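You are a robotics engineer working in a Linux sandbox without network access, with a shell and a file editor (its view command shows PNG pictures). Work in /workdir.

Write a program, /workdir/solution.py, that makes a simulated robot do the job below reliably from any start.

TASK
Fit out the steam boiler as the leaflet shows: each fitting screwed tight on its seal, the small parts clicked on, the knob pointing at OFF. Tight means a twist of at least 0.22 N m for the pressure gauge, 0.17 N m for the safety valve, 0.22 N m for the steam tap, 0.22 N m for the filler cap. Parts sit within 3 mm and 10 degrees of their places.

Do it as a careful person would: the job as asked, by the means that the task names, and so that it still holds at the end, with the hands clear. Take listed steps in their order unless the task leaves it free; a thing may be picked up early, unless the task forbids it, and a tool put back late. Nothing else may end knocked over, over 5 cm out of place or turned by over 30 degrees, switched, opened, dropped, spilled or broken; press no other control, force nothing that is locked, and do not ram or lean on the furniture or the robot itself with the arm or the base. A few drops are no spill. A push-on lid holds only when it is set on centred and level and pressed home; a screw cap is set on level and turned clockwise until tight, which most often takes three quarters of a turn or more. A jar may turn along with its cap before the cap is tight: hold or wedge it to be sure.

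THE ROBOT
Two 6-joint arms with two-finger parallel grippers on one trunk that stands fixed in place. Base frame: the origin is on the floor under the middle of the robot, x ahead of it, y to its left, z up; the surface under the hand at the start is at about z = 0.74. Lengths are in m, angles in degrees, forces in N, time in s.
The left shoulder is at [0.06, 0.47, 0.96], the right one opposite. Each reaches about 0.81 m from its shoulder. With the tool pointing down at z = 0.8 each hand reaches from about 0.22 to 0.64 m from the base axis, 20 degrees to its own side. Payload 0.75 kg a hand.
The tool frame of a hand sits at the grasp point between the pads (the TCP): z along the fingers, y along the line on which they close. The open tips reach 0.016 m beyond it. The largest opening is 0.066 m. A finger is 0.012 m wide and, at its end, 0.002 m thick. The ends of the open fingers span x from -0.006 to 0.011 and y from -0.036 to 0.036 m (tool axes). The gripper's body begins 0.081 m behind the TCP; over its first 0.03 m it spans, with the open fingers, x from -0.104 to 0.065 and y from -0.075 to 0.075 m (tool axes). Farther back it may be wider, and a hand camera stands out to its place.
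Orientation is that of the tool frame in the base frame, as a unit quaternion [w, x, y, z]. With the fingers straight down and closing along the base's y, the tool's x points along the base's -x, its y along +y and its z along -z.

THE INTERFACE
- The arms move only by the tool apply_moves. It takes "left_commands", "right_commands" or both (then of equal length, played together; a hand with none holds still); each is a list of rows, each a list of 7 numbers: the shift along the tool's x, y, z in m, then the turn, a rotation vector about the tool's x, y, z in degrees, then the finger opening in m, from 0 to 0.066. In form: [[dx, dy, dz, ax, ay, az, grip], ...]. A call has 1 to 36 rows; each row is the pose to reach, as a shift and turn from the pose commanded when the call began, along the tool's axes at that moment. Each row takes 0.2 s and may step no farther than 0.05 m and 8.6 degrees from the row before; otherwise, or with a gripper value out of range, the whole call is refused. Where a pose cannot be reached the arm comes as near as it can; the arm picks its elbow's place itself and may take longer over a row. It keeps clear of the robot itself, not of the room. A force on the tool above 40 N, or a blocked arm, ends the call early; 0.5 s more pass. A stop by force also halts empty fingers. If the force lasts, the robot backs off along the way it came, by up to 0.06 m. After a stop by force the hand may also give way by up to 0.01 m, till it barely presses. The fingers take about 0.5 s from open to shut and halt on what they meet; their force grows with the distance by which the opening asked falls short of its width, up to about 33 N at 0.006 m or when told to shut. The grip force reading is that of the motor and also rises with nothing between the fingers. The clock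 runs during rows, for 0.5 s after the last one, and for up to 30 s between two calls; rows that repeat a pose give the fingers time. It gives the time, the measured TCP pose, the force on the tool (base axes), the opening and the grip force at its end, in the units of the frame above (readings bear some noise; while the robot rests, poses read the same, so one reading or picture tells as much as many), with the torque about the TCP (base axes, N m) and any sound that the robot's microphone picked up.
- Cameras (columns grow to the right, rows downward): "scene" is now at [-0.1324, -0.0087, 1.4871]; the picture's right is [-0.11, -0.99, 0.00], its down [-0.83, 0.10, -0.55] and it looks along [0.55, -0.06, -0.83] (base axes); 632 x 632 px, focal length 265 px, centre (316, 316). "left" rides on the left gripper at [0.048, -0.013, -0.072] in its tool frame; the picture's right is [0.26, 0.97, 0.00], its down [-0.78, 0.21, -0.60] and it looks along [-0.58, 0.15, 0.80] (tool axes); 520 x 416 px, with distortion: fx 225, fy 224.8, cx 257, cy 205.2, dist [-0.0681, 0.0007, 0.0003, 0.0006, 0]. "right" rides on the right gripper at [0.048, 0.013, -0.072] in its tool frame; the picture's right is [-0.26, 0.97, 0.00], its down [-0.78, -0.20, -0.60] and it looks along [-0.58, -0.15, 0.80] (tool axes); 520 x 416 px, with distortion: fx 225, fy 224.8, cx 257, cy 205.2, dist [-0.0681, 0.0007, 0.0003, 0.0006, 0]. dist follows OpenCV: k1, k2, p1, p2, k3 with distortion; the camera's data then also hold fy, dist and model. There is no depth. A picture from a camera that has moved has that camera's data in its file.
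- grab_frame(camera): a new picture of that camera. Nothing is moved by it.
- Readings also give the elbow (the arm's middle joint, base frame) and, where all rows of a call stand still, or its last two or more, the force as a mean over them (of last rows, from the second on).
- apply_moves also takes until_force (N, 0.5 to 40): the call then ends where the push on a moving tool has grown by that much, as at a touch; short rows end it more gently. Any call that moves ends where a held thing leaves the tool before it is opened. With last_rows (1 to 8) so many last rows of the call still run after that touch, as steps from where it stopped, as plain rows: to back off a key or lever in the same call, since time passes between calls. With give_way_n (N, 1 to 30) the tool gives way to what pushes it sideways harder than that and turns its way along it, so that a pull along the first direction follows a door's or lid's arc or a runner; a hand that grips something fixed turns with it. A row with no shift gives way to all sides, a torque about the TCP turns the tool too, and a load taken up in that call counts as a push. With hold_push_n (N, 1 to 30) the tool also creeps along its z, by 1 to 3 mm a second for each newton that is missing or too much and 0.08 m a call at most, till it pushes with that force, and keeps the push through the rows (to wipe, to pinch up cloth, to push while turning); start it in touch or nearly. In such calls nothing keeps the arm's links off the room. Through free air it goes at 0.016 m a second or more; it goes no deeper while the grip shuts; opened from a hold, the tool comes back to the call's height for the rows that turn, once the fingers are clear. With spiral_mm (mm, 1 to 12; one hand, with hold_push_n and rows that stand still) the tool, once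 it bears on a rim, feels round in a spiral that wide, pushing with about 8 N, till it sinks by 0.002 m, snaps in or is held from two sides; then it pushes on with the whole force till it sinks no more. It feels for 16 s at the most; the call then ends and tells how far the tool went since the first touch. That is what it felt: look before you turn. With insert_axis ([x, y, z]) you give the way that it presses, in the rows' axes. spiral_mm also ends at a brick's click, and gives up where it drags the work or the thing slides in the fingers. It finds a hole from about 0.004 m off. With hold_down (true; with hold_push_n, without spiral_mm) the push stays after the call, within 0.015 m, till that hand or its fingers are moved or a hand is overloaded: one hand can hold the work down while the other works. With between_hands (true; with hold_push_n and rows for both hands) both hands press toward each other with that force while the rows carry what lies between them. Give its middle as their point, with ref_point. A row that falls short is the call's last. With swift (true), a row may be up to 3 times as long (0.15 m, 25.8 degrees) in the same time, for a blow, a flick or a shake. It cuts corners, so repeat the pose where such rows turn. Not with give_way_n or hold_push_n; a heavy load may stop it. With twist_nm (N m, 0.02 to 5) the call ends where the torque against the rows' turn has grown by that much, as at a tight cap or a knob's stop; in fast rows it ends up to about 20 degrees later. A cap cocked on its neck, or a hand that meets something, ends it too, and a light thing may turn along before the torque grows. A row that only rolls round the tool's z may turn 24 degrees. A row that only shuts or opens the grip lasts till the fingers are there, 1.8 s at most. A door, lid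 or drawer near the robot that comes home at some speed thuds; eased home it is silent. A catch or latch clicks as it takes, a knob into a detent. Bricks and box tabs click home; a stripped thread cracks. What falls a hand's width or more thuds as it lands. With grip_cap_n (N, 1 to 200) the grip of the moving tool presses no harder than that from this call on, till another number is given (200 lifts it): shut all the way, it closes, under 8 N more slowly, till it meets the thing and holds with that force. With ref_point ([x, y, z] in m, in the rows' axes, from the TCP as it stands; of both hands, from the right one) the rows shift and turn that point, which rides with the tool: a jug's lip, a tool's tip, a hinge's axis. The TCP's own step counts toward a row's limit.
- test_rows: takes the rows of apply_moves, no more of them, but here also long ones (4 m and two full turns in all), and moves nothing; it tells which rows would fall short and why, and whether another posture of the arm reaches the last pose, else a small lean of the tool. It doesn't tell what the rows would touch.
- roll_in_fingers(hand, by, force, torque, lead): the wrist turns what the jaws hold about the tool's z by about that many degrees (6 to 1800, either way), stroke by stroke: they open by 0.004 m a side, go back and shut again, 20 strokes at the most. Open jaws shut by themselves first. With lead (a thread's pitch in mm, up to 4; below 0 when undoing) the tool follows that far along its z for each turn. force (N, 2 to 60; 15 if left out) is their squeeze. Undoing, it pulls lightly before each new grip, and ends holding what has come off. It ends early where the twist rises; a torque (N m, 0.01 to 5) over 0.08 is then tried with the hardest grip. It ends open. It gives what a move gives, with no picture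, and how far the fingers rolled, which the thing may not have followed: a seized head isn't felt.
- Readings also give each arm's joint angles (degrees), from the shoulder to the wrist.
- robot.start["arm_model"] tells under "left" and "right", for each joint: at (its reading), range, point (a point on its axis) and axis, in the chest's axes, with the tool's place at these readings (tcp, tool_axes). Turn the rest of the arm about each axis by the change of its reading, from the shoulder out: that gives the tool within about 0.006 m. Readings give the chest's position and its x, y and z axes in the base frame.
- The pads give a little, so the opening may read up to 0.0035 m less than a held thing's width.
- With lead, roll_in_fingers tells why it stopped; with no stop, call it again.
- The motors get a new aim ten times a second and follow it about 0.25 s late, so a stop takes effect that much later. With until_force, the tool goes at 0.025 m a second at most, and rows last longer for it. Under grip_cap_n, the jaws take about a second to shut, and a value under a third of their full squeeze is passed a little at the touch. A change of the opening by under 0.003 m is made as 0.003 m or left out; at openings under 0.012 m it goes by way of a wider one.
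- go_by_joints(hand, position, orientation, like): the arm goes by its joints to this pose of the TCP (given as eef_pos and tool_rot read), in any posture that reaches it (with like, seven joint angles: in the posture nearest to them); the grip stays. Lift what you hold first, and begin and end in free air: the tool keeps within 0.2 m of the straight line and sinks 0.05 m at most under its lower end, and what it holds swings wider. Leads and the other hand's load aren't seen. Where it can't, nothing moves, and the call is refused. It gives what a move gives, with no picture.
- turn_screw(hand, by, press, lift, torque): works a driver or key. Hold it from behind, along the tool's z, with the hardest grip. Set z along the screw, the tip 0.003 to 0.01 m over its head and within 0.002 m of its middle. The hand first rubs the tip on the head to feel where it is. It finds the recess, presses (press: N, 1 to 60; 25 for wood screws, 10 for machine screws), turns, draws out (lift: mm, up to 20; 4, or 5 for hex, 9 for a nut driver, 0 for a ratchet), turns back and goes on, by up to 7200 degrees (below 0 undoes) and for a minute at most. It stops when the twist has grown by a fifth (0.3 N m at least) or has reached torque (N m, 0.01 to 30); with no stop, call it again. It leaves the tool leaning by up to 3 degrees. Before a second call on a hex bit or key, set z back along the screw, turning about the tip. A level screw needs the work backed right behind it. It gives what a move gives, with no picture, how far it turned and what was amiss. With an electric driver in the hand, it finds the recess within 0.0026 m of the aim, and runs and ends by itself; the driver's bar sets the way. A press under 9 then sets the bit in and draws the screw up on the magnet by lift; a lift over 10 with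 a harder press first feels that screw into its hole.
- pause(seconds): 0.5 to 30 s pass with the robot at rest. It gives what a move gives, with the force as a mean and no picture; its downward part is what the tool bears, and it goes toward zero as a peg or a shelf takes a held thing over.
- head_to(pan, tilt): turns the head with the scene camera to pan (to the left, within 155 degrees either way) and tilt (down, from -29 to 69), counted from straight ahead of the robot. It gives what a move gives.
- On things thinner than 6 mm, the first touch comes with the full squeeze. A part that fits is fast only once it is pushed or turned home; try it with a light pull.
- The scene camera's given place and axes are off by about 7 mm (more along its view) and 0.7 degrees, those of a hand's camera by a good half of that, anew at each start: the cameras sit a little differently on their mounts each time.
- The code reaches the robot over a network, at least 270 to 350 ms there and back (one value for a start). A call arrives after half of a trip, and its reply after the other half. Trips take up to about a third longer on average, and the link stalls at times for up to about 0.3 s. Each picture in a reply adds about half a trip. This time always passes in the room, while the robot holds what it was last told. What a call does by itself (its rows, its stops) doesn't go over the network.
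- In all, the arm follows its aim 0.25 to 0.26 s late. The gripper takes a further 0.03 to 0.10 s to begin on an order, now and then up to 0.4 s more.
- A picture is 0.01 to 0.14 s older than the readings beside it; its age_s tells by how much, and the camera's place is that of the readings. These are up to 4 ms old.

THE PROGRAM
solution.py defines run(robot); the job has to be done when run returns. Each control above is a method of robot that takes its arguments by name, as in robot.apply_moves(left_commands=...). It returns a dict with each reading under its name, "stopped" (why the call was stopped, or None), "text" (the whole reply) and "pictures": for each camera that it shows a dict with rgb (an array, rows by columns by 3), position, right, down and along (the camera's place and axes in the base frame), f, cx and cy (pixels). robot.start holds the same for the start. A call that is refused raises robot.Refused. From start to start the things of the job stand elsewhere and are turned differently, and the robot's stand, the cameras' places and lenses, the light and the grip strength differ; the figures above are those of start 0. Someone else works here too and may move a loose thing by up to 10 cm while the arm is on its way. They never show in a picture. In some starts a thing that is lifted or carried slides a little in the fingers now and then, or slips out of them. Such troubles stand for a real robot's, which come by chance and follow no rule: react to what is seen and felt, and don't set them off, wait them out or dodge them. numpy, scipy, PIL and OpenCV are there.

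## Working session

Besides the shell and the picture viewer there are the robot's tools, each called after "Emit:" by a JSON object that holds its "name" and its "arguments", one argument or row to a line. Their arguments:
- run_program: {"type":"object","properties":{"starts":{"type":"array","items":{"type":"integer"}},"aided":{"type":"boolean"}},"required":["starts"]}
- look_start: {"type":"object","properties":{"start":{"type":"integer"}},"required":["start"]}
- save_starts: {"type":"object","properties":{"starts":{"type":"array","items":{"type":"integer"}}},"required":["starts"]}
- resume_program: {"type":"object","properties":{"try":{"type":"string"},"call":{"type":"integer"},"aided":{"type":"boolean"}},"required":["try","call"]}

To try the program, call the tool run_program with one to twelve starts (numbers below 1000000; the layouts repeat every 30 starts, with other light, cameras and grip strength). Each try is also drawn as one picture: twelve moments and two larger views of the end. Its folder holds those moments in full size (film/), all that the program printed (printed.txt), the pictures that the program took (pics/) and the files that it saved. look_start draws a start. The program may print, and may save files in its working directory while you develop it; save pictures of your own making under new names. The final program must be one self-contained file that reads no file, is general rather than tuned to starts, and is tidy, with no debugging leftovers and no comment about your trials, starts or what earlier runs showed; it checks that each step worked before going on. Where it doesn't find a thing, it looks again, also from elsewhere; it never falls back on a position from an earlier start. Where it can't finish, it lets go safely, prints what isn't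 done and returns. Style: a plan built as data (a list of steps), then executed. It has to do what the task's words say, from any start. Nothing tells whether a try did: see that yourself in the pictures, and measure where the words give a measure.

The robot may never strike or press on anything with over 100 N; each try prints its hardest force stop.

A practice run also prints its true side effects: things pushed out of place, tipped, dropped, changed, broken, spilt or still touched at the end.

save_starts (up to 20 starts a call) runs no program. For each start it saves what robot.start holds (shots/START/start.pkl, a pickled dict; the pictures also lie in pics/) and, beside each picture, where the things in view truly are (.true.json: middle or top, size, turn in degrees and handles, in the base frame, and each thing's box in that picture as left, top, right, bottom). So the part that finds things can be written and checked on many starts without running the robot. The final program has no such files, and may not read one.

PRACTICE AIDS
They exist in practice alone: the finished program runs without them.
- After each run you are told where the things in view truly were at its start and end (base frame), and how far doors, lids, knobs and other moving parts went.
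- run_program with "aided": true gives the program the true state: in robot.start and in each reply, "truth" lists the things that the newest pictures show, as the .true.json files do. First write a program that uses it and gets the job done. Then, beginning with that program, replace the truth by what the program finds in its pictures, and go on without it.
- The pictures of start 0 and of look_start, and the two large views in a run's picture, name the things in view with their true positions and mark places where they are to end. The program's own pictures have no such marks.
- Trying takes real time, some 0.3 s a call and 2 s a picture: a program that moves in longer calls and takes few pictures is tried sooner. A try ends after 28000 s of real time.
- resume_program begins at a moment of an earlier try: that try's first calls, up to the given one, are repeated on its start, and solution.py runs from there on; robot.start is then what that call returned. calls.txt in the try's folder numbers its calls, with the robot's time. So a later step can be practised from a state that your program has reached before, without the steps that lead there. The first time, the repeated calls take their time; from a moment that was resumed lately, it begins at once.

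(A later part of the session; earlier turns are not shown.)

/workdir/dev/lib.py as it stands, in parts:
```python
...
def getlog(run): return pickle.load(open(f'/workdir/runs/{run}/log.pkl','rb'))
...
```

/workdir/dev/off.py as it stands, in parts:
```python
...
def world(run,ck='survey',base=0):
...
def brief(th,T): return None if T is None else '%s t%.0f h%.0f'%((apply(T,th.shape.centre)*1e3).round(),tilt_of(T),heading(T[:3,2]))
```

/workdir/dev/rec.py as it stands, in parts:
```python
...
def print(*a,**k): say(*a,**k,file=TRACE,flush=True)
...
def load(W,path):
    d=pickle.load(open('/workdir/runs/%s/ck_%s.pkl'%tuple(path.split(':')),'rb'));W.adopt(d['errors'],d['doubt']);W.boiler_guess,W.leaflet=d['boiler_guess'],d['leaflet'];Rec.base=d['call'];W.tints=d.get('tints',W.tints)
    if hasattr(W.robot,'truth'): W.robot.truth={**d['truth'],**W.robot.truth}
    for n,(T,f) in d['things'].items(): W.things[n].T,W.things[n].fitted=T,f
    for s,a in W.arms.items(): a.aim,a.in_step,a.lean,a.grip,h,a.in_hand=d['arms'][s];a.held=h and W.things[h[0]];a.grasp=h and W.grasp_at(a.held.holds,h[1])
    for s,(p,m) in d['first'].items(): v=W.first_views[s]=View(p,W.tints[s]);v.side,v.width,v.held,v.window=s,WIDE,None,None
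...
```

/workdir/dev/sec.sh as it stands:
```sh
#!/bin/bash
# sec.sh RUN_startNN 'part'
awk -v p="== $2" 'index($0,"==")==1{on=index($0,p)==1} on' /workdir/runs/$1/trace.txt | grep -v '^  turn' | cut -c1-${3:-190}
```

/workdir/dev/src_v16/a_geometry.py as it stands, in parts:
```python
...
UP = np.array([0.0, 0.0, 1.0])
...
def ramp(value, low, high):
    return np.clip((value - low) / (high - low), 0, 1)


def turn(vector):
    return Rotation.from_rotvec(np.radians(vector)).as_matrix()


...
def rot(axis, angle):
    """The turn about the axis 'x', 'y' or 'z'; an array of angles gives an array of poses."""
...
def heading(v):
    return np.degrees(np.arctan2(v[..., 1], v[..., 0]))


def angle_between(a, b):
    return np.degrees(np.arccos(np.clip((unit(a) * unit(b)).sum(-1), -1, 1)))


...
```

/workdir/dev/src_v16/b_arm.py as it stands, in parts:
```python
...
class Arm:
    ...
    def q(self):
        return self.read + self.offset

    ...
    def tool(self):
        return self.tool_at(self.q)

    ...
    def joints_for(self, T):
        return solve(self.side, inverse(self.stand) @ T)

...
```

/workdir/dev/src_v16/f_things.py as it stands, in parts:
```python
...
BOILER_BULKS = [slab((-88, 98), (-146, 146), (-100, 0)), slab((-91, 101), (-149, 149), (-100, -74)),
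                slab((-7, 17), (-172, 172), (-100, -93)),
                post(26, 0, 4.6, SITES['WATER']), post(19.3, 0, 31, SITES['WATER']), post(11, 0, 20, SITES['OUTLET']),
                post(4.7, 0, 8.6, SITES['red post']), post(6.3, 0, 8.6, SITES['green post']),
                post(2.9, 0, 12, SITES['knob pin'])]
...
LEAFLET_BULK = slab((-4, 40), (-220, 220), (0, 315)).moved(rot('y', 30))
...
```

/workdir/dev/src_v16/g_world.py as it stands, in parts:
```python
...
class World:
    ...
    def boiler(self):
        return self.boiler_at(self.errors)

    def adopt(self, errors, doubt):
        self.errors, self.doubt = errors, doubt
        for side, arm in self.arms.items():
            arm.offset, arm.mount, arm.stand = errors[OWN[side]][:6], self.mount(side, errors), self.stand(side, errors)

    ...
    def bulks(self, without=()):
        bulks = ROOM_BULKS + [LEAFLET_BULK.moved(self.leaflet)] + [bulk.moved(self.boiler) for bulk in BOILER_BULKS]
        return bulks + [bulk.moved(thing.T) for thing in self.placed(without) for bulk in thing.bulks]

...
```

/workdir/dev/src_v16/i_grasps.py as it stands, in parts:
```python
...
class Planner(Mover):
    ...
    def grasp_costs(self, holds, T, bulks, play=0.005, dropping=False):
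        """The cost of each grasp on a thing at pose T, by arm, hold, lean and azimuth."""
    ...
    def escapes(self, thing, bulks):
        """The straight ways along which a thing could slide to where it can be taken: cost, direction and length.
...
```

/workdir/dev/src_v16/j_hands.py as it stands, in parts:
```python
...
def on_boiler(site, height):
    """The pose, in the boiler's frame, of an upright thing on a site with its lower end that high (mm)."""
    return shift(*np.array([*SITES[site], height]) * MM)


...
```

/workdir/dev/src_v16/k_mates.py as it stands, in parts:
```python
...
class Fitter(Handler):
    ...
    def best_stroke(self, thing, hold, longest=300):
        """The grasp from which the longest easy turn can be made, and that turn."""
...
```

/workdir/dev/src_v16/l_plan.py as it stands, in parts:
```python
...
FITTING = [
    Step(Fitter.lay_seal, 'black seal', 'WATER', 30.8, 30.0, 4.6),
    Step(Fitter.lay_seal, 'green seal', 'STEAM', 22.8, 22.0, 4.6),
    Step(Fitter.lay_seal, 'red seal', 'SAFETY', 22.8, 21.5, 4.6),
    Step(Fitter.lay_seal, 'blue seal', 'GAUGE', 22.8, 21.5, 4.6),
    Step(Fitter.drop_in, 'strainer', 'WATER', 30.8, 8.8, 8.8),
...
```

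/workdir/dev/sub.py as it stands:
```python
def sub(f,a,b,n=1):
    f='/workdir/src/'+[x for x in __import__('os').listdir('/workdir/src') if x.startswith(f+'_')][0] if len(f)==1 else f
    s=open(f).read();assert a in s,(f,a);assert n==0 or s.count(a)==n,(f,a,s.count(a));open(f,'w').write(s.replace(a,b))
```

```bash
cd /workdir; ls runs | grep -E 'start(26|56|86|116|146|176|206)$'; cd dev; cat > /tmp/t.py <<'E'
from off import *
W,V=world('100_start206')
print('boiler',W.boiler[:3,3].round(3),heading(W.boiler[:3,0]),'leaflet',W.leaflet[:3,3].round(3),heading(W.leaflet[:3,0]))
for n,t in W.things.items(): print(n,brief(t,t.T))
for b in BOILER_BULKS: print((b.T[:3,3]*1e3).round(),(b.half*1e3).round())
print(LEAFLET_BULK.T[:3,3],LEAFLET_BULK.half)
th=W.things['steam tap'];bulks=W.bulks([th])
for e in W.escapes(th,bulks): print(round(e[0],2),round(heading(e[1])),e[2])
E
python - < /tmp/t.py; sed -n 155,211p ../src/f_things.py; ls ../runs/100_start206 ../runs/100_start206/film
```

```text
100_start206
boiler [0.49 0.01 0.84] 0.022365460430609864 leaflet [0.71 0.1  0.74] 6.316881361621702
seal board [556. 352. 754.] t0 h46
fitting board [ 594. -268.  750.] t1 h18
stopper stand [ 353. -206.  750.] t0 h-135
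black seal [590. 316. 764.] t0 h0
green seal [592. 386. 764.] t0 h0
red seal [515. 318. 764.] t0 h0
blue seal [517. 388. 764.] t0 h0
filler cap [ 548. -234.  773.] t1 h44
pressure gauge [ 560. -449.  763.] t0 h123
strainer [318. 124. 759.] t0 h104
red handwheel [ 349. -123.  748.] t0 h-45
safety valve [ 329. -324.  753.] t90 h-118
steam tap [634.   4. 751.] t96 h-111
heat knob [ 397. -318.  750.] t0 h-44
blue stopper [ 346. -258.  750.] t90 h-7
green lens [397. 214. 748.] t0 h-35
red lens [375. 163. 748.] t0 h-5
[  5.   0. -50.] [ 93. 146.  50.]
[  5.   0. -87.] [ 96. 149.  13.]
[  5.   0. -96.] [ 12. 172.   4.]
[-36. 100.   2.] [26. 26.  2.]
[-36. 100.  16.] [19. 19. 16.]
[ -36. -105.   10.] [11. 11. 10.]
[-10.  30.   4.] [5. 5. 4.]
[-56.  30.   4.] [6. 6. 4.]
[-39. -35.   6.] [3. 3. 6.]
[ 56. 100.   2.] [14. 14.  2.]
[ 56. 100.  12.] [ 5.  5. 12.]
[56.  0.  2.] [15. 15.  2.]
[56.  0. 12.] [ 6.  6. 12.]
[  56. -100.    2.] [17. 17.  2.]
[  56. -100.   12.] [ 8.  8. 12.]
[0.09 0.   0.13] [0.02 0.22 0.16]
4.63 -75 0.13999999999999999
5.32 -90 0.13999999999999999
6.52 90 0.18
RAKES = ('safety valve', 'steam tap')  # their last hold is the one for raking
SPOUT = shift(z=0.03) @ rot('y', 90)


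def laden(board, rings):
    return Shape(*board.shape.solids, *(solid.moved(PEG_SEATS[ring.name]) for ring in rings for solid in ring.shape.solids))


def make_things():
    """Everything that lies about, in the order in which it is best looked for."""
    board = block(WOOD, (-80, 80), (-80, 80), (0, 10))
    pegs = [solid for at, radius in SEAL_PEGS.values()
            for solid in (drum(WOOD, radius + 3.7, 10, 22, at=at), drum(WOOD, radius, 22, 27.6, at=at))]
    lobes = [drum(RED, 6.4, 0, 16, at=rot('z', a)[:2, 0] * 13.6, sides=14) for a in range(0, 360, 60)]
    things = [
        Thing('seal board', WOOD, [board] + pegs, [slab((-80, 80), (-80, 80), (0, 10))]
              + [bulk for at, radius in SEAL_PEGS.values()
                 for bulk in (post(radius + 3.7, 10, 22, at), post(radius, 22, 27.6, at))], period=360),
        Thing('fitting board', WOOD, [board] + [drum(VAGUE, radius, 10, 20, at=at) for at, radius in FITTING_PEGS],
              [slab((-80, 80), (-80, 80), (0, 10))] + [post(radius, 10, 20, at) for at, radius in FITTING_PEGS],
              period=360),
        Thing('stopper stand', WOOD, [drum(WOOD, 22, 0, 20), drum(HOLE, 5, 20, 20.05)], [post(22, 0, 20)]),
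        seal('black seal', BLACK, 19.8, 25.8), seal('green seal', GREEN, 9.05, 15.05),
        seal('red seal', RED, 7.25, 13.35), seal('blue seal', BLUE, 5.55, 11.75),
        Thing('filler cap', BLACK, [drum(BLACK, 25, 0, 46, 0.8, sides=32)], [post(25, 0, 46)], (0, 90, 180),
              holds=[Hold(30, 49.6, 7, high=34)]),
        Thing('pressure gauge', PALE,
              [drum(BRASS, 11.5, 0, 22, sides=6, phase=30), drum(BRASS, 6.5, 22, 27.5),
               drum(VAGUE, 24.75, 27.5, 45, 1.6, sides=32), drum(PALE, 22.4, 45, 45.05, sides=32)],
              [post(11.5, 0, 27.5), post(24.8, 27.5, 45)], (0, 63, 90, 180), 60, [Hold(31, 49.5, high=43)]),
        Thing('strainer', STEEL,
              [drum(VAGUE, 12.5, 0, 22), drum(STEEL, 18, 22, 24, sides=32), block(VAGUE, (-7, 7), (-2.5, 2.5), (24, 38))],
              [post(12.5, 0, 22), post(18, 22, 24), slab((-7, 7), (-2.5, 2.5), (24, 38))], (0, 80), 180,
              [Hold(27.5, 5, 4.5, 0), Hold(6, 25, leans=(80, 135))]),
        Thing('red handwheel', RED, [drum(RED, 20, 0, 16, sides=6)] + lobes, [post(19, 0, 16)], (0, 90, 180), 60,
              [Hold(4, 38, high=14)]),
        Thing('safety valve', BRASS,
              [drum(BRASS, 13, 0, 18, sides=6, phase=30), drum(BRASS, 10.45, 18, 30.1),
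               lathe(BRASS, [(12.5, 30.1), (12.5, 53.8), (6.3, 57)]), drum(RED, 3, 57, 62, sides=14),
               drum(RED, 6.55, 62, 66), drum(HOLE, 6.8, -0.05, 0)],
              [post(12.7, 0, 54), post(6.6, 54, 66)], (89, 0), 60,
              [Hold(40, 25), Hold(31, 25), Hold(1, 27, leans=(135, 150), high=11)], spanner=Hold(5, 27)),
        Thing('steam tap', BRASS,
              [drum(BRASS, 14.75, 0, 18, sides=6, phase=30), drum(BRASS, 12.15, 18, 45.9, 0.65),
               drum(STEEL, 2.8, 45.9, 57.5, 0.7, sides=14), drum(HOLE, 8.4, -0.05, 0),
               lathe(BRASS, [(5.1, 10), (5.2, 20), (4, 25.8)], sides=14, frame=SPOUT)],
              [post(14.5, 0, 18), post(12.2, 18, 46), post(3, 46, 58), post(5.5, 0, 26).moved(SPOUT)], (95, 0), 360,
              [Hold(37.5, 24.3), Hold(1, 30, leans=(135, 150), high=11)], spanner=Hold(5, 30.5, skew=15)),
        Thing('heat knob', BLACK,
              [drum(BLACK, 16.4, 0, 20, 0.9), block(WHITE, (0.8, 15.1), (-2.15, 2.15), (20, 20.1))],
              [post(16.4, 0, 20)], (0, 90, 180), 360, [Hold(7, 32.8, high=17)]),
        Thing('blue stopper', BLUE, [lathe(STEEL, [(3.2, 0), (4.2, 1), (4.2, 16.2)]), drum(BLUE, 10, 16.2, 36, 0.7)],
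              [post(4.2, 0, 16), post(10, 16, 36)], (91, 180), holds=[Hold(23, 20, high=33)]),
        lens('green lens', GREEN, 10), lens('red lens', RED, 8.5)]
    things = {thing.name: thing for thing in things}
    things['seal board'].whole = laden(things['seal board'], [things[name] for name in PEG_SEATS])
    return things
../runs/100_start206:
calls.txt
ck_black_seal.pkl
ck_blue_seal.pkl
ck_filler_cap.pkl
ck_green_seal.pkl
ck_pressure_gauge.pkl
ck_red_seal.pkl
ck_safety_valve.pkl
ck_strainer.pkl
ck_survey.pkl
film
film.png
log.pkl
pics
printed.txt
solution.py
trace.txt

../runs/100_start206/film:
00_0s.png
01_79s.png
02_228s.png
03_462s.png
04_871s.png
05_1198s.png
06_1822s.png
07_2513s.png
08_3259s.png
09_3811s.png
10_4449s.png
11_5133s.png
```

View /workdir/runs/100_start206/film/00_0s.png

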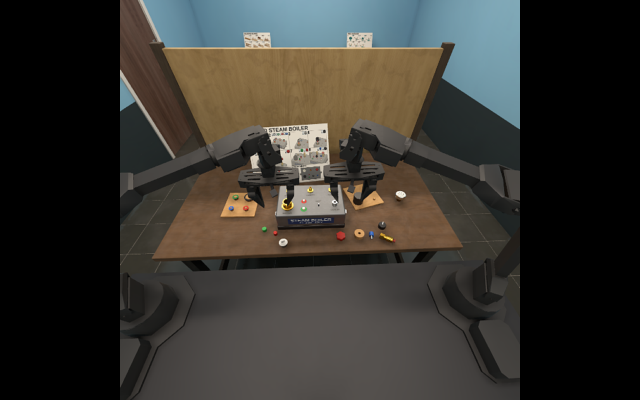

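```bash
cd /workdir/dev; python cs.py 100_start206 120-156 | cut -c1-230; cat cs.py
```

```text
120 pic left
121 ap l 36 p [560. 119. 944.] q [-39.  41.  53.  12.  66.   1.] F [-23.  18.  -6.] w27.3/0.0 g33 
122 ap l 16 p [639.  68. 865.] q [-34.  64.  27.  -4.  56. -18.] F [0. 0. 5.] w27.3/0.0 g33 
123 ap l 2 p [638.  69. 864.] q [-34.  64.  27.  -4.  56. -18.] F [ 9. -6. -0.] w27.3/0.0 g33 
124 pic left
125 ap l 2 p [636.  67. 859.] q [-34.  64.  27.  -3.  57. -19.] F [-16.  11.   1.] w27.3/0.0 g33 
126 ap l 2 p [634.  66. 854.] q [-35.  65.  27.  -2.  57. -19.] F [-18.  13.   0.] w27.3/0.0 g33 
127 ap l 2 p [633.  65. 846.] q [-35.  66.  26.  -2.  57. -19.] F [-30.  21.  -1.] w27.3/0.0 g32 
128 ap l 2 p [634.  64. 844.] q [-35.  66.  27.  -2.  55. -19.] F [ 8. -4.  5.] w27.3/0.0 g32 
129 ap l 2 p [634.  65. 835.] q [-35.  67.  26.  -1.  56. -19.] F [-30.  20.   0.] w27.3/0.0 g32 
130 ap l 2 p [636.  64. 831.] q [-35.  67.  27.  -2.  54. -19.] F [ 7. -4.  5.] w27.3/0.0 g33 
131 ap l 2 p [636.  64. 823.] q [-35.  68.  27.  -2.  53. -19.] F [10. -7.  2.] w27.3/0.0 g33 
132 ap l 2 p [636.  64. 821.] q [-35.  68.  27.  -2.  53. -19.] F [-23.  16.   2.] w27.3/0.0 g33 
133 ap l 2 p [636.  59. 817.] q [-35.  68.  27.  -2.  52. -19.] F [ 14. -10.   1.] w27.3/0.0 g33 
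134 ap l 2 p [637.  55. 823.] q [-35.  68.  26.  -2.  52. -18.] F [-16.  12.   3.] w27.3/0.0 g33 
135 ap l 2 p [636.  50. 824.] q [-36.  68.  26.  -1.  51. -19.] F [-26.  21.   3.] w27.3/0.0 g33 
136 ap l 2 p [636.  44. 823.] q [-36.  69.  27.  -1.  49. -19.] F [10. -7.  3.] w27.3/0.0 g33 
137 ap l 2 p [636.  38. 823.] q [-37.  69.  27.  -1.  48. -18.] F [10. -7.  3.] w27.3/0.0 g33 
138 ap l 2 p [634.  35. 822.] q [-37.  69.  27.  -1.  47. -18.] F [-24.  19.   3.] w27.3/0.0 g33 
139 ap l 2 p [637.  30. 823.] q [-37.  69.  27.  -1.  45. -18.] F [11. -9.  3.] w27.3/0.0 g33 
140 ap l 2 p [638.  32. 823.] q [-37.  69.  27.  -1.  45. -18.] F [-6.  5.  1.] w27.3/0.0 g33 
141 ap l 2 p [640.  39. 822.] q [-37.  69.  27.  -0.  46. -18.] F [-21.  15.   2.] w27.3/0.0 g34 
142 ap l 2 p [642.  45. 820.] q [-36.  69.  27.  -1.  46. -18.] F [-24.  16.   0.] w27.3/0.0 g33 
143 ap l 2 p [642.  45. 818.] q [-36.  69.  28.  -1.  45. -18.] F [-26.  19.   1.] w27.3/0.0 g33 in row 2 (left hand): the force on the tool passed its limit a
144 ap l 2 p [643.  43. 818.] q [-36.  69.  28.  -1.  45. -18.] F [ 27. -20.  -5.] w27.3/0.0 g33 
145 ap l 2 p [644.  42. 819.] q [-36.  69.  29.  -2.  44. -19.] F [-9.  7. -0.] w27.3/0.0 g33 in row 2 (left hand): the force on the tool passed its limit a
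146 ap l 2 p [644.  42. 818.] q [-36.  69.  29.  -2.  44. -19.] F [-1. -0. -6.] w27.3/0.0 g32 
147 ap l 2 p [646.  43. 819.] q [-36.  69.  29.  -3.  43. -19.] F [-6.  4. -8.] w27.3/0.0 g33 
148 ap l 2 p [648.  42. 824.] q [-35.  68.  29.  -4.  43. -19.] F [-14.  11.  -1.] w27.3/0.0 g33 in row 2 (left hand): the force on the tool passed its limit a
149 ap l 2 p [646.  43. 819.] q [-35.  68.  29.  -4.  43. -19.] F [ 26. -20.  -8.] w27.3/0.0 g33 
150 ap l 2 p [646.  44. 818.] q [-35.  68.  29.  -5.  43. -19.] F [ 0. -1. -1.] w27.3/0.0 g33 
151 ap l 2 p [648.  44. 822.] q [-35.  68.  29.  -6.  43. -19.] F [-5.  2. -2.] w27.3/0.0 g33 
152 ap l 2 p [650.  45. 823.] q [-34.  68.  29.  -7.  43. -19.] F [-3.  2. -3.] w27.3/0.0 g34 
153 ap l 2 p [651.  46. 824.] q [-34.  68.  29.  -8.  43. -19.] F [ 16. -12.  -4.] w27.3/0.0 g33 
154 ap l 2 p [650.  47. 821.] q [-34.  68.  30.  -9.  43. -19.] F [-10.   7.  -0.] w27.3/0.0 g33 in row 2 (left hand): the force on the tool passed its limit a
155 ap l 2 p [649.  48. 821.] q [-34.  68.  29. -10.  43. -19.] F [-29.  19.   1.] w27.3/0.0 g33 in row 2 (left hand): the force on the tool passed its limit a
156 go l 1 p [649.  47. 822.] q [-34.  68.  29. -11.  43. -19.] F [-16.  10.  -3.] w27.3/0.0 g33 
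from lib import *
run=sys.argv[1]
LOG=getlog(run);calls=[(n,k,o) for n,k,o in LOG if not n.startswith('note') and n!='start']
for rng in sys.argv[2:]:
    a,b=map(int,(rng+'-'+rng).split('-')[:2])
    for i in range(a,b+1):
        n,k,o=calls[i-1]
        if n=='grab_frame': print(i,'pic',k['camera']);continue
        s='left' if 'left_commands' in k or k.get('hand')=='left' else 'right';rows=k.get(s+'_commands',[[0]*7])
        w,x,y,z=o[s+'_tool_rot'];T=pose(o[s+'_eef_pos'],Rotation.from_quat([x,y,z,w]).as_matrix())
        print(i,n[:2],s[0],len(rows),'p',(T[:3,3]*1e3).round(),'q',solve(s,T).round(),'F',np.round(o[s+'_contact_force']),'w%.1f/%.1f g%.0f'%(o[s+'_gripper_width']*1e3,rows[-1][6]*1e3,o[s+'_grasp_force']),(o['stopped'] or '')[8:70])
```

```bash
cd /workdir; awk -v p="== safety valve" 'index($0,"==")==1{on=index($0,p)==1} on' runs/100_start205/trace.txt | cut -c1-170 | head -40; echo; awk -v p="== safety valve" 'index($0,"==")==1{on=index($0,p)==1} on' runs/100_start203/trace.txt | cut -c1-170 | head -30; grep -n "hook" -A6 dev/rec.py | sed -n 1,200p | grep -A8 -E "wrench|best_stroke|'shove'"
```

```text
== safety valve t1975 c944
 take safety valve c944 right hold 0 lean 44 [0.387, -0.165, 0.753] y113.0 t89
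safety valve, try 1: something is in the way of the right hand
 take safety valve c963 right hold 0 lean 32 [0.387, -0.165, 0.753] y113.0 t89
  held c977 w24.0 g33 [0.67, 0.62] [ 1.2  0.  -0.9 -0.5  0.7 -0.9] [0.385, -0.164, 0.791] y28.0 t90
   sight c990 [ 0.4 -0.5 12.7  0.2  0. ] [0.8, 0.81] [0.595, -0.045, 0.898] y-116.0 t0
  sink c997 n5 [-0.4 -0.6  0.5  0.   0.9] w23.8 F26 [0.595, -0.045, 0.886] y-117.0 t0 
  seat c1000 [ 0.1 -0.1 13.4] tilt 0.2 head -178 [0.595, -0.045, 0.886] y-117.0 t0
  strokes c1000 right 75 lean 45 run_down
  turn 34 False 0.886] y-103.0 t12
  turn 34 False  0.886] y-134.0 t12
  turn 34 False  0.886] y-136.0 t12
  turn 34 False .886] y-165.0 t13
  turn 34 False  0.886] y171.0 t11
  turn 34 False 886] y166.0 t14
safety valve, try 2: something is in the way of the right hand
  strokes c1143 right 75 lean 45 run_down
  turn 34 True 0.886] y167.0 t11
  turn 34 False 886] y166.0 t13
  turn 34 False  0.886] y137.0 t13
  turn 34 False  0.886] y106.0 t14
  turn 34 False 0.886] y78.0 t12
  turn 34 True 0.888] y48.0 t17
  turn 34 True  0.886] y48.0 t1
  turn 34 False .886] y75.0 t12
  turn 34 False  0.886] y45.0 t12
  turn 34 False  0.886] y20.0 t11
  turn 34 False  0.886] y-5.0 t9
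  turn 34 False  0.886] y15.0 t13
  turn 34 False  0.888] y16.0 t18
  turn 20 False  0.888] y16.0 t18
  turn 10 False  0.888] y22.0 t13
  turn 14 False 0.888] y23.0 t12
  turn 34 True  0.886] y4.0 t0
  turn 34 True  0.886] y6.0 t0
  turn 34 True  0.886] y2.0 t0
  seat c1540 [ 0.1  0.2 12.3] tilt 0.2 head -178 [0.595, -0.045, 0.886] y1.0 t0
  strokes c1540 right 75 lean 45 run_down
  turn 34 True 0.886] y14.0 t12
  turn 34 False 0.886] y-12.0 t11

== safety valve t1921 c1103
 take safety valve c1103 right hold 0 lean 37 [0.419, -0.429, 0.753] y-16.0 t90
  held c1119 w23.8 g33 [0.64, 0.6] [  0.6   0.1  -2.4  32.8  -0.2 -24.8] [0.417, -0.429, 0.79] y5.0 t90
   sight c1128 [-0.6 -0.2 14.3 -0.2  0.1] [0.78, 0.78] [0.594, 0.005, 0.901] y-118.0 t0
  sink c1136 n6 [-0.5 -0.  -0.4 -0.   1. ] w23.8 F5 [0.595, 0.005, 0.886] y-119.0 t0 
  seat c1139 [-0.1  0.2 12.6] tilt 0.2 head -120 [0.595, 0.005, 0.886] y-119.0 t0
  strokes c1139 left 60 lean 52 run_down
  turn 60 False 0.886] y-179.0 t0
  turn 60 False 0.886] y120.0 t0
  turn 60 False 0.885] y60.0 t0
  turn 60 False 0.885] y3.0 t0
  turn 60 False 0.885] y-63.0 t0
  turn 60 False 0.885] y-121.0 t0
  turn 60 False 0.885] y180.0 t0
  turn 60 False 0.884] y118.0 t0
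  turn 60 False 0.884] y59.0 t0
  turn 60 False 0.884] y-2.0 t0
  turn 60 False 0.884] y-65.0 t0
  turn 60 False 0.883] y-121.0 t0
  turn 60 False 0.883] y-179.0 t0
  turn 60 False 0.883] y120.0 t0
  turn 60 False 0.883] y60.0 t0
  turn 60 False 0.882] y3.0 t0
  turn 60 False 0.882] y-58.0 t0
  turn 60 False 0.882] y-113.0 t0
  seat c1228 [-0.2 -0.5  7.9] tilt 0.1 head -116 [0.595, 0.005, 0.882] y-113.0 t0
  strokes c1228 right 45 lean 45 pull_tight
  twists w66 [0.17, 0.03, 0.01, 0.11, 0.17, 0.3] 0.882] y-113.0 t0
   aim lost c1235 travel [-0.2 -2.1  1.6 -0.  -1.1  0.3]
  twists w24 [0.16, -0.02, -0.1, inf] 0.882] y-113.0 t0
78-    if who in('insert','slip_over','shove'): print('  sink c%d n%d'%(ncalls(),ncalls()-c),(-arm.error(T,p)*E6).round(1)[:5],'w%.1f F%.0f'%(arm.width*1e3,norm(arm.force)),tr(arm,CUR[0]),sounds(arm))
79-    return left
80:@hook(Arm,'rub')
81-def _(old,arm,T,p):
82-    c=ncalls();R=old(arm,T,p);print('  rub n%d'%(ncalls()-c),(gap(R,T)[:2]*1e3).round(1));return R
83:@hook(Arm,'push')
84-def _(old,s,T,p,*a,**k):
85-    c=s.clicks;n=ncalls();left=old(s,T,p,*a,**k);print('  push c%d n%d left %.1f click %d'%(ncalls(),ncalls()-n,left*1e3,s.clicks-c),s.side[0],'lean %.0f'%angle_between(s.tool[:3,2],-UP),(s.error(T,p)[:2]*1e3).round(1),tr(s,CUR[0]));return left
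86:@hook(Handler,'inspect')
--
89:@hook(Fitter,'best_stroke')
90-def _(old,W,th,*a):
91-    g,stroke=old(W,th,*a)
92-    if caller()!='look_over': print('  strokes c%d'%ncalls(),g.arm.side,stroke,'lean %.0f'%angle_between(g.tool[:3,2],-UP),caller())
93-    return g,stroke
94:@hook(Fitter,'wrench')
95-def _(old,W,th,g,T,*r,**k):
96-    e=old(W,th,g,T,*r,**k);print('  turn %.0f'%e[0],e[1],tr(W,CUR[0])[15:]);return e
97:@hook(Fitter,'twists')
98-def _(old,W,g,T,stroke):
99-    L=[]
100-    try:
101-        for t in old(W,g,T,stroke): L.append(round(float(t),2));yield t
102-    finally: print('  twists w%.0f'%(g.arm.width*1e3),L,tr(W,CUR[0])[15:])
103:@hook(Handler,'shove')
104-def _(old,W,th,sh,**k):
105-    print('  shove',th.name,'c%d t%.0f'%(ncalls(),W.robot.time),(apply(th.T,th.shape.centre)*1e3).round(),'tilt %.0f'%angle_between(th.T[:3,2],UP),tr(W,th.name),'%.1f %s %s way %.0f h%.0f'%(sh.cost,sh.pusher.arm.side,'rake' if sh.pusher.width else 'tips',heading(sh.way),(apply(sh.tool,sh.pusher.end)[2]-TABLE)*1e3));old(W,th,sh,**k)
```

```bash
cd /workdir; sed -n 40,84p src/f_things.py; cd dev; cat > /tmp/t.py <<'E'
from off import *
W,V=world('100_start205','filler_cap')
m=W.L[0][2]['arm_model']['right']
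print({k:(v if not isinstance(v,(list,dict)) else str(v)[:600]) for k,v in m.items()})
E
python - < /tmp/t.py | cut -c1-1500
```

```text
LEAFLET = Shape(block(WHITE, (0, 3), (-210, 210), (0, 306)).moved(rot('y', 30)))
LEAFLET_FOOT = Shape(block(GREY, (4, 193), (-210, 210), (0, 3)))
LEAFLET_BULK = slab((-4, 40), (-220, 220), (0, 315)).moved(rot('y', 30))
TABLE_TOP = slab((-212, 400), (-650, 650), (-200, 100))
BOILER_TOP = slab((-85, 95), (-142, 142), (-100, 200))
OFF_TABLE = Shape(block(GREY, (-3000, -212), (-3000, 3000), (-110, -100)),
                  *(block(GREY, (-212, 3000), (650 * s, 3000 * s), (-110, -100)) for s in (1, -1)))
ROOM_BULKS = [slab((-300, 190), (-900, 900), (700, 850))] + [post(100, 740, 1020, (60, y)) for y in (-470, 470)]

FINGER = [Shape(loft(BLACK, ((-26.4, 23.35), (7.13 * s, 32.9 * s), -55), ((-0.65, 9.17), (0, 1.93 * s), 16)))
          for s in (1, -1)]
KNUCKLE = [Shape(drum(BLACK, 13, 7.5 * s, 31 * s, sides=16, frame=shift(0.0166, 0, -0.0511) @ rot('x', -90)),
                 block(BLACK, (-25, 28), (7.5 * s, 32 * s), (-85, -55))) for s in (1, -1)]


AZIMUTHS = np.arange(0, 360, 15)
LEANS = np.arange(-142.5, 143, 7.5)
HALF_TIP = 4.9


class Hold:
    """A way to put the fingertips on a thing: how low on its axis they come (how high, from its lower end), how
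    wide it is between them, how far past the axis they reach, by how much their line may be off the thing's y,
    and how far beside the axis they meet. With no depth, their lowest corners stand on the thing. A loose hold
    shuts only to that width. One that is rolled onto a ring's faces sets it down on its far edge, to fall flat."""

    def __init__(self, low, width, depth=5.5, skew=90, aside=0, roll=0, leans=(0, 135), loose=False, high=99):
        self.width, self.loose, self.aside, self.roll = width * MM, loose, aside, roll
        sine, cosine = np.sin(np.radians(LEANS)), np.cos(np.radians(LEANS))
        dip = depth * np.abs(cosine) + HALF_TIP * np.abs(sine) * (depth > 0)
        self.points = TIP + np.c_[HALF_TIP * np.sign(LEANS) * (depth == 0), 0 * sine, 0 * sine - depth] * MM
        heights = np.where(np.abs(LEANS) > 90, np.minimum(low + dip, high - dip), low + dip)
        self.tools = shift(z=heights[:, None] * MM) @ rot('z', AZIMUTHS) @ shift(y=aside * MM) \
            @ (rot('x', -roll) @ rot('y', 180 - LEANS) @ shift(*-self.points.T))[:, None]
        self.fits = (np.abs(LEANS) == np.clip(np.abs(LEANS), *leans))[:, None] & (np.abs(wrap(AZIMUTHS, 180)) <= skew)
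        self.any_spin, self.widest = skew == 90, 0.015 if roll else 2 * (abs(aside) - 1.5) * MM if aside else WIDE
        edge = shift(y=-aside * MM)
        drop = edge @ rot('x', roll / 2) @ inverse(edge) if roll else shift(z=max(0, 1 - low) * MM)
        self.drops = rot('z', AZIMUTHS) @ drop @ rot('z', -AZIMUTHS)

    def opening(self, play):
        return min(self.widest, self.width + 2 * play)


{'at': '[60.04, 13.36, 0.0, 70.9, 0.05, 96.44, 59.98]', 'range': '[[-175.0, 175.0], [-104.0, 70.0], [0.0, 0.0], [2.0, 178.0], [-175.0, 175.0], [-105.0, 126.0], [-175.0, 175.0]]', 'point': '[[0.06, -0.47, -0.048], [0.06, -0.47, 0.0], [0.06, -0.47, 0.0], [0.1236, -0.3597, 0.2781], [0.2229, -0.1873, 0.2981], [0.2726, -0.1011, 0.3081], [0.2719, -0.1022, 0.2034]]', 'axis': '[[0.0, 0.0, 1.0], [-0.8664, 0.4994, 0.0], [0.0, 0.0, 0.0], [-0.8664, 0.4994, 0.0], [0.4969, 0.862, 0.1], [-0.8664, 0.4993, 0.0008], [-0.0069, -0.0102, -0.9999]]', 'slides': '[False, False, False, False, False, False, False]', 'tcp': '[0.2713, -0.1032, 0.1084]', 'tool_axes': '[[-1.0, -0.0003, 0.0061], [-0.0003, 0.9999, -0.0102], [-0.0061, -0.0102, -0.9999]]'}
```

```bash
cd /workdir/dev; cat lib.py | head -30; cat > /tmp/ed.py <<'E'
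from sub import sub
sub('k','''        """The grasp from which the longest easy turn can be made, and that turn."""
        costs = self.grasp_costs([hold], thing.T, self.bulks([thing]))
''','''        """The grasp from which the longest easy turn can be made, and that turn. A stretched arm strays from its
        arc, so it counts as less easy, as do grasps like those that have slipped."""
        costs = self.grasp_costs([hold], thing.T, self.bulks([thing]))
        for side, arm in enumerate(self.arms.values()):
            costs[side] += STRAY[0] * ramp(arm.joints_for(thing.T @ hold.tools)[..., 2], 58, 40)
        for side, _, lean, _ in thing.slips:
            costs[side, :, max(lean - 1, 0):lean + 2] += 0.5
''')
sub('k','NIP = 8\n','NIP = 8\nSTRAY = [2]\n')
sub('f','''        self.tried_at = [] ''','''        self.slips = []                    # the grasps that lost their hold while they turned it
        self.tried_at = [] ''')
E
python - < /tmp/ed.py; cat > /tmp/t.py <<'E'
from off import *
import glob
B={}
for f in sorted(glob.glob('/workdir/runs/0[89]*/ck_survey.pkl')+glob.glob('/workdir/runs/1*/ck_survey.pkl')):
    B[int(f.split('start')[1].split('/')[0])%30]=f
W,V=world('100_start205','filler_cap')
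P={}
for k,f in sorted(B.items()):
    d=pickle.load(open(f,'rb'));W.adopt(d['errors'],d['doubt']);W.boiler_guess=d['boiler_guess'];P[k]=(W.boiler,d['leaflet'])
pickle.dump(P,open('/tmp/boilers.pkl','wb'))
W.adopt(0*W.errors,W.doubt)
for k,(b,l) in sorted(P.items(),key=lambda i:-i[1][0][0,3])[:12]:
    W.boiler_guess,W.leaflet=b,l;out=[]
    for t in W.things.values(): t.T=None
    for st in FITTING[5:9]:
        t=W.things[st.part];t.T=W.boiler@on_boiler(st.site,st.rest);o=[]
        for STRAY[0] in (0,2):
            g,s=W.best_stroke(t,t.holds[0]);q=g.arm.joints_for(t.T@rot('z',-np.linspace(0,s,9))@g.tool)
            o.append('%s%d L%d e%d-%d'%(g.arm.side[0],s,angle_between(g.tool[:3,2],-UP),q[:,2].min(),q[:,2].max()))
        out.append(o[0] if o[0]==o[1] else '>'.join(o))
    print(k,b[:2,3].round(3),' | '.join(out))
print(len(P))
E
python - < /tmp/t.py
```

```text
import os;os.environ['OMP_NUM_THREADS']=os.environ['OPENBLAS_NUM_THREADS']='1'
import sys,glob,pickle,json,time
exec(''.join(open(f).read() for f in sorted(glob.glob('/workdir/src/[a-y]_*.py'))))
np.set_printoptions(precision=2,suppress=True,linewidth=200)
def getlog(run): return pickle.load(open(f'/workdir/runs/{run}/log.pkl','rb'))
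def things_of(t): return {a['name']:a for a in (t.get('things',[]) if isinstance(t,dict) else t or [])}
class Lazy(dict):
    def __missing__(s,k):
        if k=='rgb': return cv2.imread(s['file'])[:,:,::-1].copy()
        raise KeyError(k)
def pics(run):
    """(index in log, camera, picture dict, last reading, truth)"""
    LOG=getlog(run);files={c:sorted(glob.glob(f'/workdir/runs/{run}/pics/*_{c}.png'),key=lambda f:int(os.path.basename(f).split('_')[0])) for c in('left','right','scene')};cnt={c:0 for c in files};out=[];last=None
    for i,(n,a,o) in enumerate(LOG):
        if 'left_eef_pos' in o: last=o
        for c,p in o.get('pictures',{}).items():
            f=files[c][cnt[c]];cnt[c]+=1;p=dict(p);p=Lazy(p);p['file']=f;out.append((i,c,p,last,things_of(o.get('truth'))))
    return LOG,out
def overlay(v,outs,scale=3,crop=True,size=256,flip=True):
    im=cv2.resize(v.rgb[:,:,::-1].copy(),None,fx=scale,fy=scale,interpolation=cv2.INTER_CUBIC);U=[]
    for o in outs:
        if not o.count: continue
        uv=v.project(o.points);U.append(uv)
        for p,g in zip(uv,o.weight*(np.abs(o.offset)<0.8)): cv2.circle(im,tuple(np.round(((p+0.5)*scale-0.5)*8).astype(int)),7,(255,255,0) if g>0.25 else (255,0,255),-1,cv2.LINE_AA,3)
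    if crop and U:
        U=np.vstack(U);a,b=U.min(0),U.max(0);m=((a+b)/2*scale).astype(int)+900;r=min(int(max((b-a).max(),20)*scale*.62),890);im=cv2.copyMakeBorder(im,900,900,900,900,0)[m[1]-r:m[1]+r,m[0]-r:m[0]+r]
    if crop: im=cv2.resize(im,(size,size),interpolation=cv2.INTER_AREA)
    return np.ascontiguousarray(im[::-1,::-1] if flip else im)
def sheet(ims,cols,out='/workdir/dev/m.png'):
    ims=list(ims)
25 [ 0.54 -0.05] l90 L37 e61-79 | r75 L44 e45-65>r45 L45 e55-62 | r90 L37 e57-75 | l75 L45 e43-62>l45 L45 e56-62
23 [0.54 0.01] l135 L22 e55-77>l135 L29 e59-86 | r60 L52 e38-58>l60 L52 e46-63 | r75 L37 e49-65>r75 L45 e58-75 | l75 L37 e55-70>l60 L37 e59-70
1 [0.49 0.05] l285 L0 e65-68 | l75 L37 e50-66>l75 L45 e59-75 | r75 L37 e53-69>r60 L37 e59-69 | l120 L29 e54-79>l105 L29 e58-79
18 [ 0.49 -0.09] l105 L37 e59-82 | r105 L37 e54-78>r75 L29 e58-68 | r120 L22 e62-78 | l90 L45 e43-69>l60 L45 e58-69
3 [ 0.49 -0.04] l120 L22 e58-76 | r75 L37 e51-68>r60 L37 e57-68 | r105 L29 e61-80 | l75 L37 e56-71
16 [0.49 0.06] l285 L0 e70-72 | l75 L37 e55-70 | r75 L37 e52-68>r60 L37 e58-68 | l120 L29 e59-82
2 [ 0.49 -0.04] l120 L22 e59-76 | r75 L37 e51-67>r60 L37 e56-67 | r105 L29 e60-80 | l75 L37 e57-72
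21 [0.49 0.06] l285 L0 e72-74 | l90 L37 e50-72>l75 L37 e57-72 | r75 L37 e50-67>r75 L45 e58-76 | l120 L29 e61-84
4 [0.49 0.06] l285 L0 e70-73 | l75 L37 e56-71 | r75 L37 e52-68>r60 L37 e58-68 | l120 L29 e60-83
26 [0.49 0.01] l300 L0 e57-60 | l60 L45 e56-68 | r105 L37 e58-80 | l105 L37 e61-82
6 [0.49 0.05] l285 L0 e69-72 | l75 L37 e55-70>l60 L37 e58-70 | r90 L37 e48-70>r60 L37 e61-70 | l120 L29 e58-82
9 [0.49 0.06] l285 L0 e70-73 | l75 L37 e56-71 | r75 L37 e52-69>r60 L37 e58-69 | l120 L29 e60-83
29
```

```bash
cd /workdir; for f in runs/09[89]_*/trace.txt runs/100_*/trace.txt; do awk -v f=$f '/^==/{p=$2} /strokes/{s=$4} /^  turn/{ if ($2!=s && p!="heat") a[p]=a[p]" "$2"/"s substr($3,1,1)} END{for(k in a) print substr(f,6,12),k,substr(a[k],1,100)}' $f; done; dev/sec.sh 100_start203 'ready red lens' 200 | head -60
```

```text
098_start184 filler  231/285T
098_start187 pressure  233/285T
098_start187 filler  235/285T
098_start190 pressure  181/300T
098_start190 filler  177/300T
099_start194 pressure  185/300T
099_start194 filler  229/285T
099_start196 filler  235/285T
099_start198 safety  44/105T
099_start198 pressure  28/75T
100_start200 filler  183/300T
100_start201 filler  227/285T
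100_start202 filler  193/300T
100_start203 pressure  26/75T
100_start203 filler  131/135T
100_start204 pressure  183/300T
100_start204 filler  179/300T
100_start205 safety  34/75F 34/75F 34/75F 34/75F 34/75F 34/75F 34/75T 34/75F 34/75F 34/75F 34/75F 34/75T 34/75T 34/75F 3
100_start205 filler  24/105T
100_start206 pressure  30/105T
100_start206 filler  197/300T
== ready red lens t127 c56
  shove red lens c56 t127 [669. 143. 748.] tilt 0 [0.674, 0.139, 0.748] y9.0 t0 5.3 left tips way 30 h14
!! 80 ['left hand out of reach, approached as far as the arm can: row 1 (row 1: joint 2 at its e
red lens, try 1: the left arm was stopped: out of reach
!! 83 stopped in row 6 (left hand): the force on the tool passed its limit at 40 N (the readings
!! 86 stopped in row 7 (left hand): the force on the tool passed its limit at 40 N (the readings
red lens, try 2: the left arm was stopped: stopped in row 7 (left hand): the force on the tool passed its limit at 40 N (the readings are from after the stop); the commanded pose is now the measured o
  shove red lens c96 t224 [670. 140. 748.] tilt 0 [0.674, 0.139, 0.748] y9.0 t0 5.2 left tips way 30 h14
  sink c113 n6 [ 5.2  6.  32.8 -4.2  2.2] w0.0 F22 [0.674, 0.139, 0.748] y9.0 t0 
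   aim lost c118 travel [ 4.7 -1.7 -0.6  0.8 -1.3 -1.5]
!! 120 stopped in row 6 (left hand): the force on the tool passed its limit at 40 N (the readings
red lens, try 3: the left arm was stopped: stopped in row 6 (left hand): the force on the tool passed its limit at 40 N (the readings are from after the stop); the commanded pose is now the measured o
   aim lost c124 travel [-0.  -2.1  1.7 -0.5 -0.3  0.6]
ck ready_red_lens 131
== ready red lens t699 c367
```

```bash
cd /workdir/dev; python cs.py 100_start205 1008-1030 | cut -c1-230; cat > /tmp/t.py <<'E'
from lib import *
LOG=getlog('100_start205');calls=[(n,k,o) for n,k,o in LOG if not n.startswith('note') and n!='start']
for i in range(1010,1022):
    n,k,o=calls[i-1]
    if 'twist_nm' in k:
        print(i,np.array(k['right_commands'])[::3]*[1e3,1e3,1e3,1,1,1,1e3]);print(o['text'][:400]);break
E
python - < /tmp/t.py
```

```text
1008 ap r 2 p [591. -54. 915.] q [ 29.  54.  40.  36.  60. 121.] F [-1. -1.  4.] w35.9/35.0 g0 
1009 ap r 2 p [591. -53. 916.] q [ 30.  54.  40.  36.  60. 121.] F [-1. -1.  4.] w35.9/35.0 g0 
1010 ap r 2 p [591. -53. 915.] q [ 30.  54.  40.  36.  60. 121.] F [-11.  -6.   2.] w35.9/35.0 g0 
1011 ap r 2 p [591. -53. 915.] q [ 30.  54.  40.  36.  60. 121.] F [-3. -2.  4.] w35.9/35.0 g0 
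1012 ap r 2 p [591. -53. 912.] q [ 30.  55.  40.  36.  60. 121.] F [-19. -10.   0.] w35.9/35.0 g0 
1013 pic right
1014 ap r 2 p [590. -54. 907.] q [ 30.  55.  40.  36.  60. 120.] F [-20. -12.   1.] w35.9/35.0 g0 
1015 ap r 2 p [592. -53. 907.] q [ 30.  55.  40.  36.  59. 120.] F [-4. -3.  4.] w35.9/35.0 g0 
1016 ap r 2 p [591. -53. 902.] q [ 29.  56.  40.  36.  60. 121.] F [-1. -1.  2.] w35.9/35.0 g0 
1017 ap r 2 p [591. -53. 903.] q [ 30.  56.  40.  36.  59. 121.] F [4. 2. 5.] w24.0/0.0 g33 
1018 ap r 36 p [582. -43. 911.] q [39. 42. 65. -1. 27. 91.] F [10.  9.  3.] w0.0/0.0 g26 in row 28 (right hand): the held thing left the tool; the comm
1019 ap r 1 p [582. -44. 910.] q [39. 42. 65. -1. 28. 91.] F [-5. -6. -3.] w0.0/0.0 g26 
1020 ap r 2 p [581. -43. 910.] q [39. 42. 65. -1. 28. 91.] F [-0.  1. -0.] w33.0/33.0 g0 
1021 ap r 5 p [581. -44. 943.] q [39. 40. 62. -1. 33. 91.] F [ 0. -1. -9.] w33.0/33.0 g0 
1022 go r 1 p [581. -44. 944.] q [39. 40. 62. -1. 33. 91.] F [13. 11.  1.] w33.0/0.0 g0 
1023 ap r 12 p [589. -53. 945.] q [ 29.  51.  41.  36.  60. 121.] F [-28. -14.  -3.] w36.0/35.0 g0 
1024 pic right
1025 ap r 2 p [591. -53. 940.] q [ 29.  52.  41.  36.  60. 121.] F [-5. -1.  3.] w36.0/35.0 g0 
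1026 ap r 2 p [591. -53. 934.] q [ 29.  53.  40.  36.  60. 121.] F [-20.  -9.  -1.] w36.0/35.0 g0 
1027 ap r 2 p [591. -54. 928.] q [ 29.  53.  40.  36.  60. 121.] F [-28. -16.  -2.] w36.0/35.0 g0 
1028 ap r 2 p [592. -53. 927.] q [ 29.  53.  40.  36.  60. 121.] F [6. 3. 6.] w36.0/35.0 g0 
1029 ap r 2 p [591. -54. 916.] q [ 29.  54.  40.  36.  60. 121.] F [-27. -15.  -2.] w36.0/35.0 g0 
1030 ap r 2 p [591. -54. 917.] q [ 29.  54.  41.  36.  60. 121.] F [-4. -3.  4.] w36.0/35.0 g0 
1018 [[ 17.09   0.49 -16.82  -1.27   1.72  -1.1    0.  ]
 [ 17.61  -0.93 -17.54  -9.33   3.65   5.31   0.  ]
 [ 19.39  -2.66 -17.77 -17.57   4.06  14.09   0.  ]
 [ 20.69  -3.64 -17.83 -23.26   4.31  20.2    0.  ]
 [ 21.79  -4.28 -17.86 -27.91   4.43  24.8    0.  ]
 [ 21.8   -4.29 -17.86 -28.11  -0.04   7.08   0.  ]
 [ 21.81  -4.3  -17.85 -27.84  -4.5  -10.63   0.  ]
 [ 21.82  -4.3  -17.84 -27.08  -8.95 -28.34   0.  ]
 [ 21.83  -4.31 -17.84 -25.82 -13.38 -46.03   0.  ]
 [ 21.84  -4.32 -17.83 -24.04 -17.79 -63.7    0.  ]
 [ 21.85  -4.32 -17.83 -21.71 -22.17 -81.33   0.  ]
 [ 21.87  -4.33 -17.82 -18.77 -26.51 -98.91   0.  ]]
time: 2105.5
left_eef_pos: [0.2938, 0.4306, 1.0588]
left_tool_rot: [-0.016, 0.107, 0.994, 0.033]
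left_contact_force: [-2.9, 1.7, -2.3]
left_ft_torque: [-0.14, -0.14, 0.01]
left_gripper_width: 0.0604
left_grasp_force: 0.0
left_joint angles: [12.6, -21.6, 0.0, 112.2, -3.6, 91.7, 0.2]
left_elbow: [0.006, 0.482, 1.261]
right_eef_pos: [0.5825, -0.0428, 0.9112]
right_tool_rot: [0.167, 0.397, 0.833, 0.34
```

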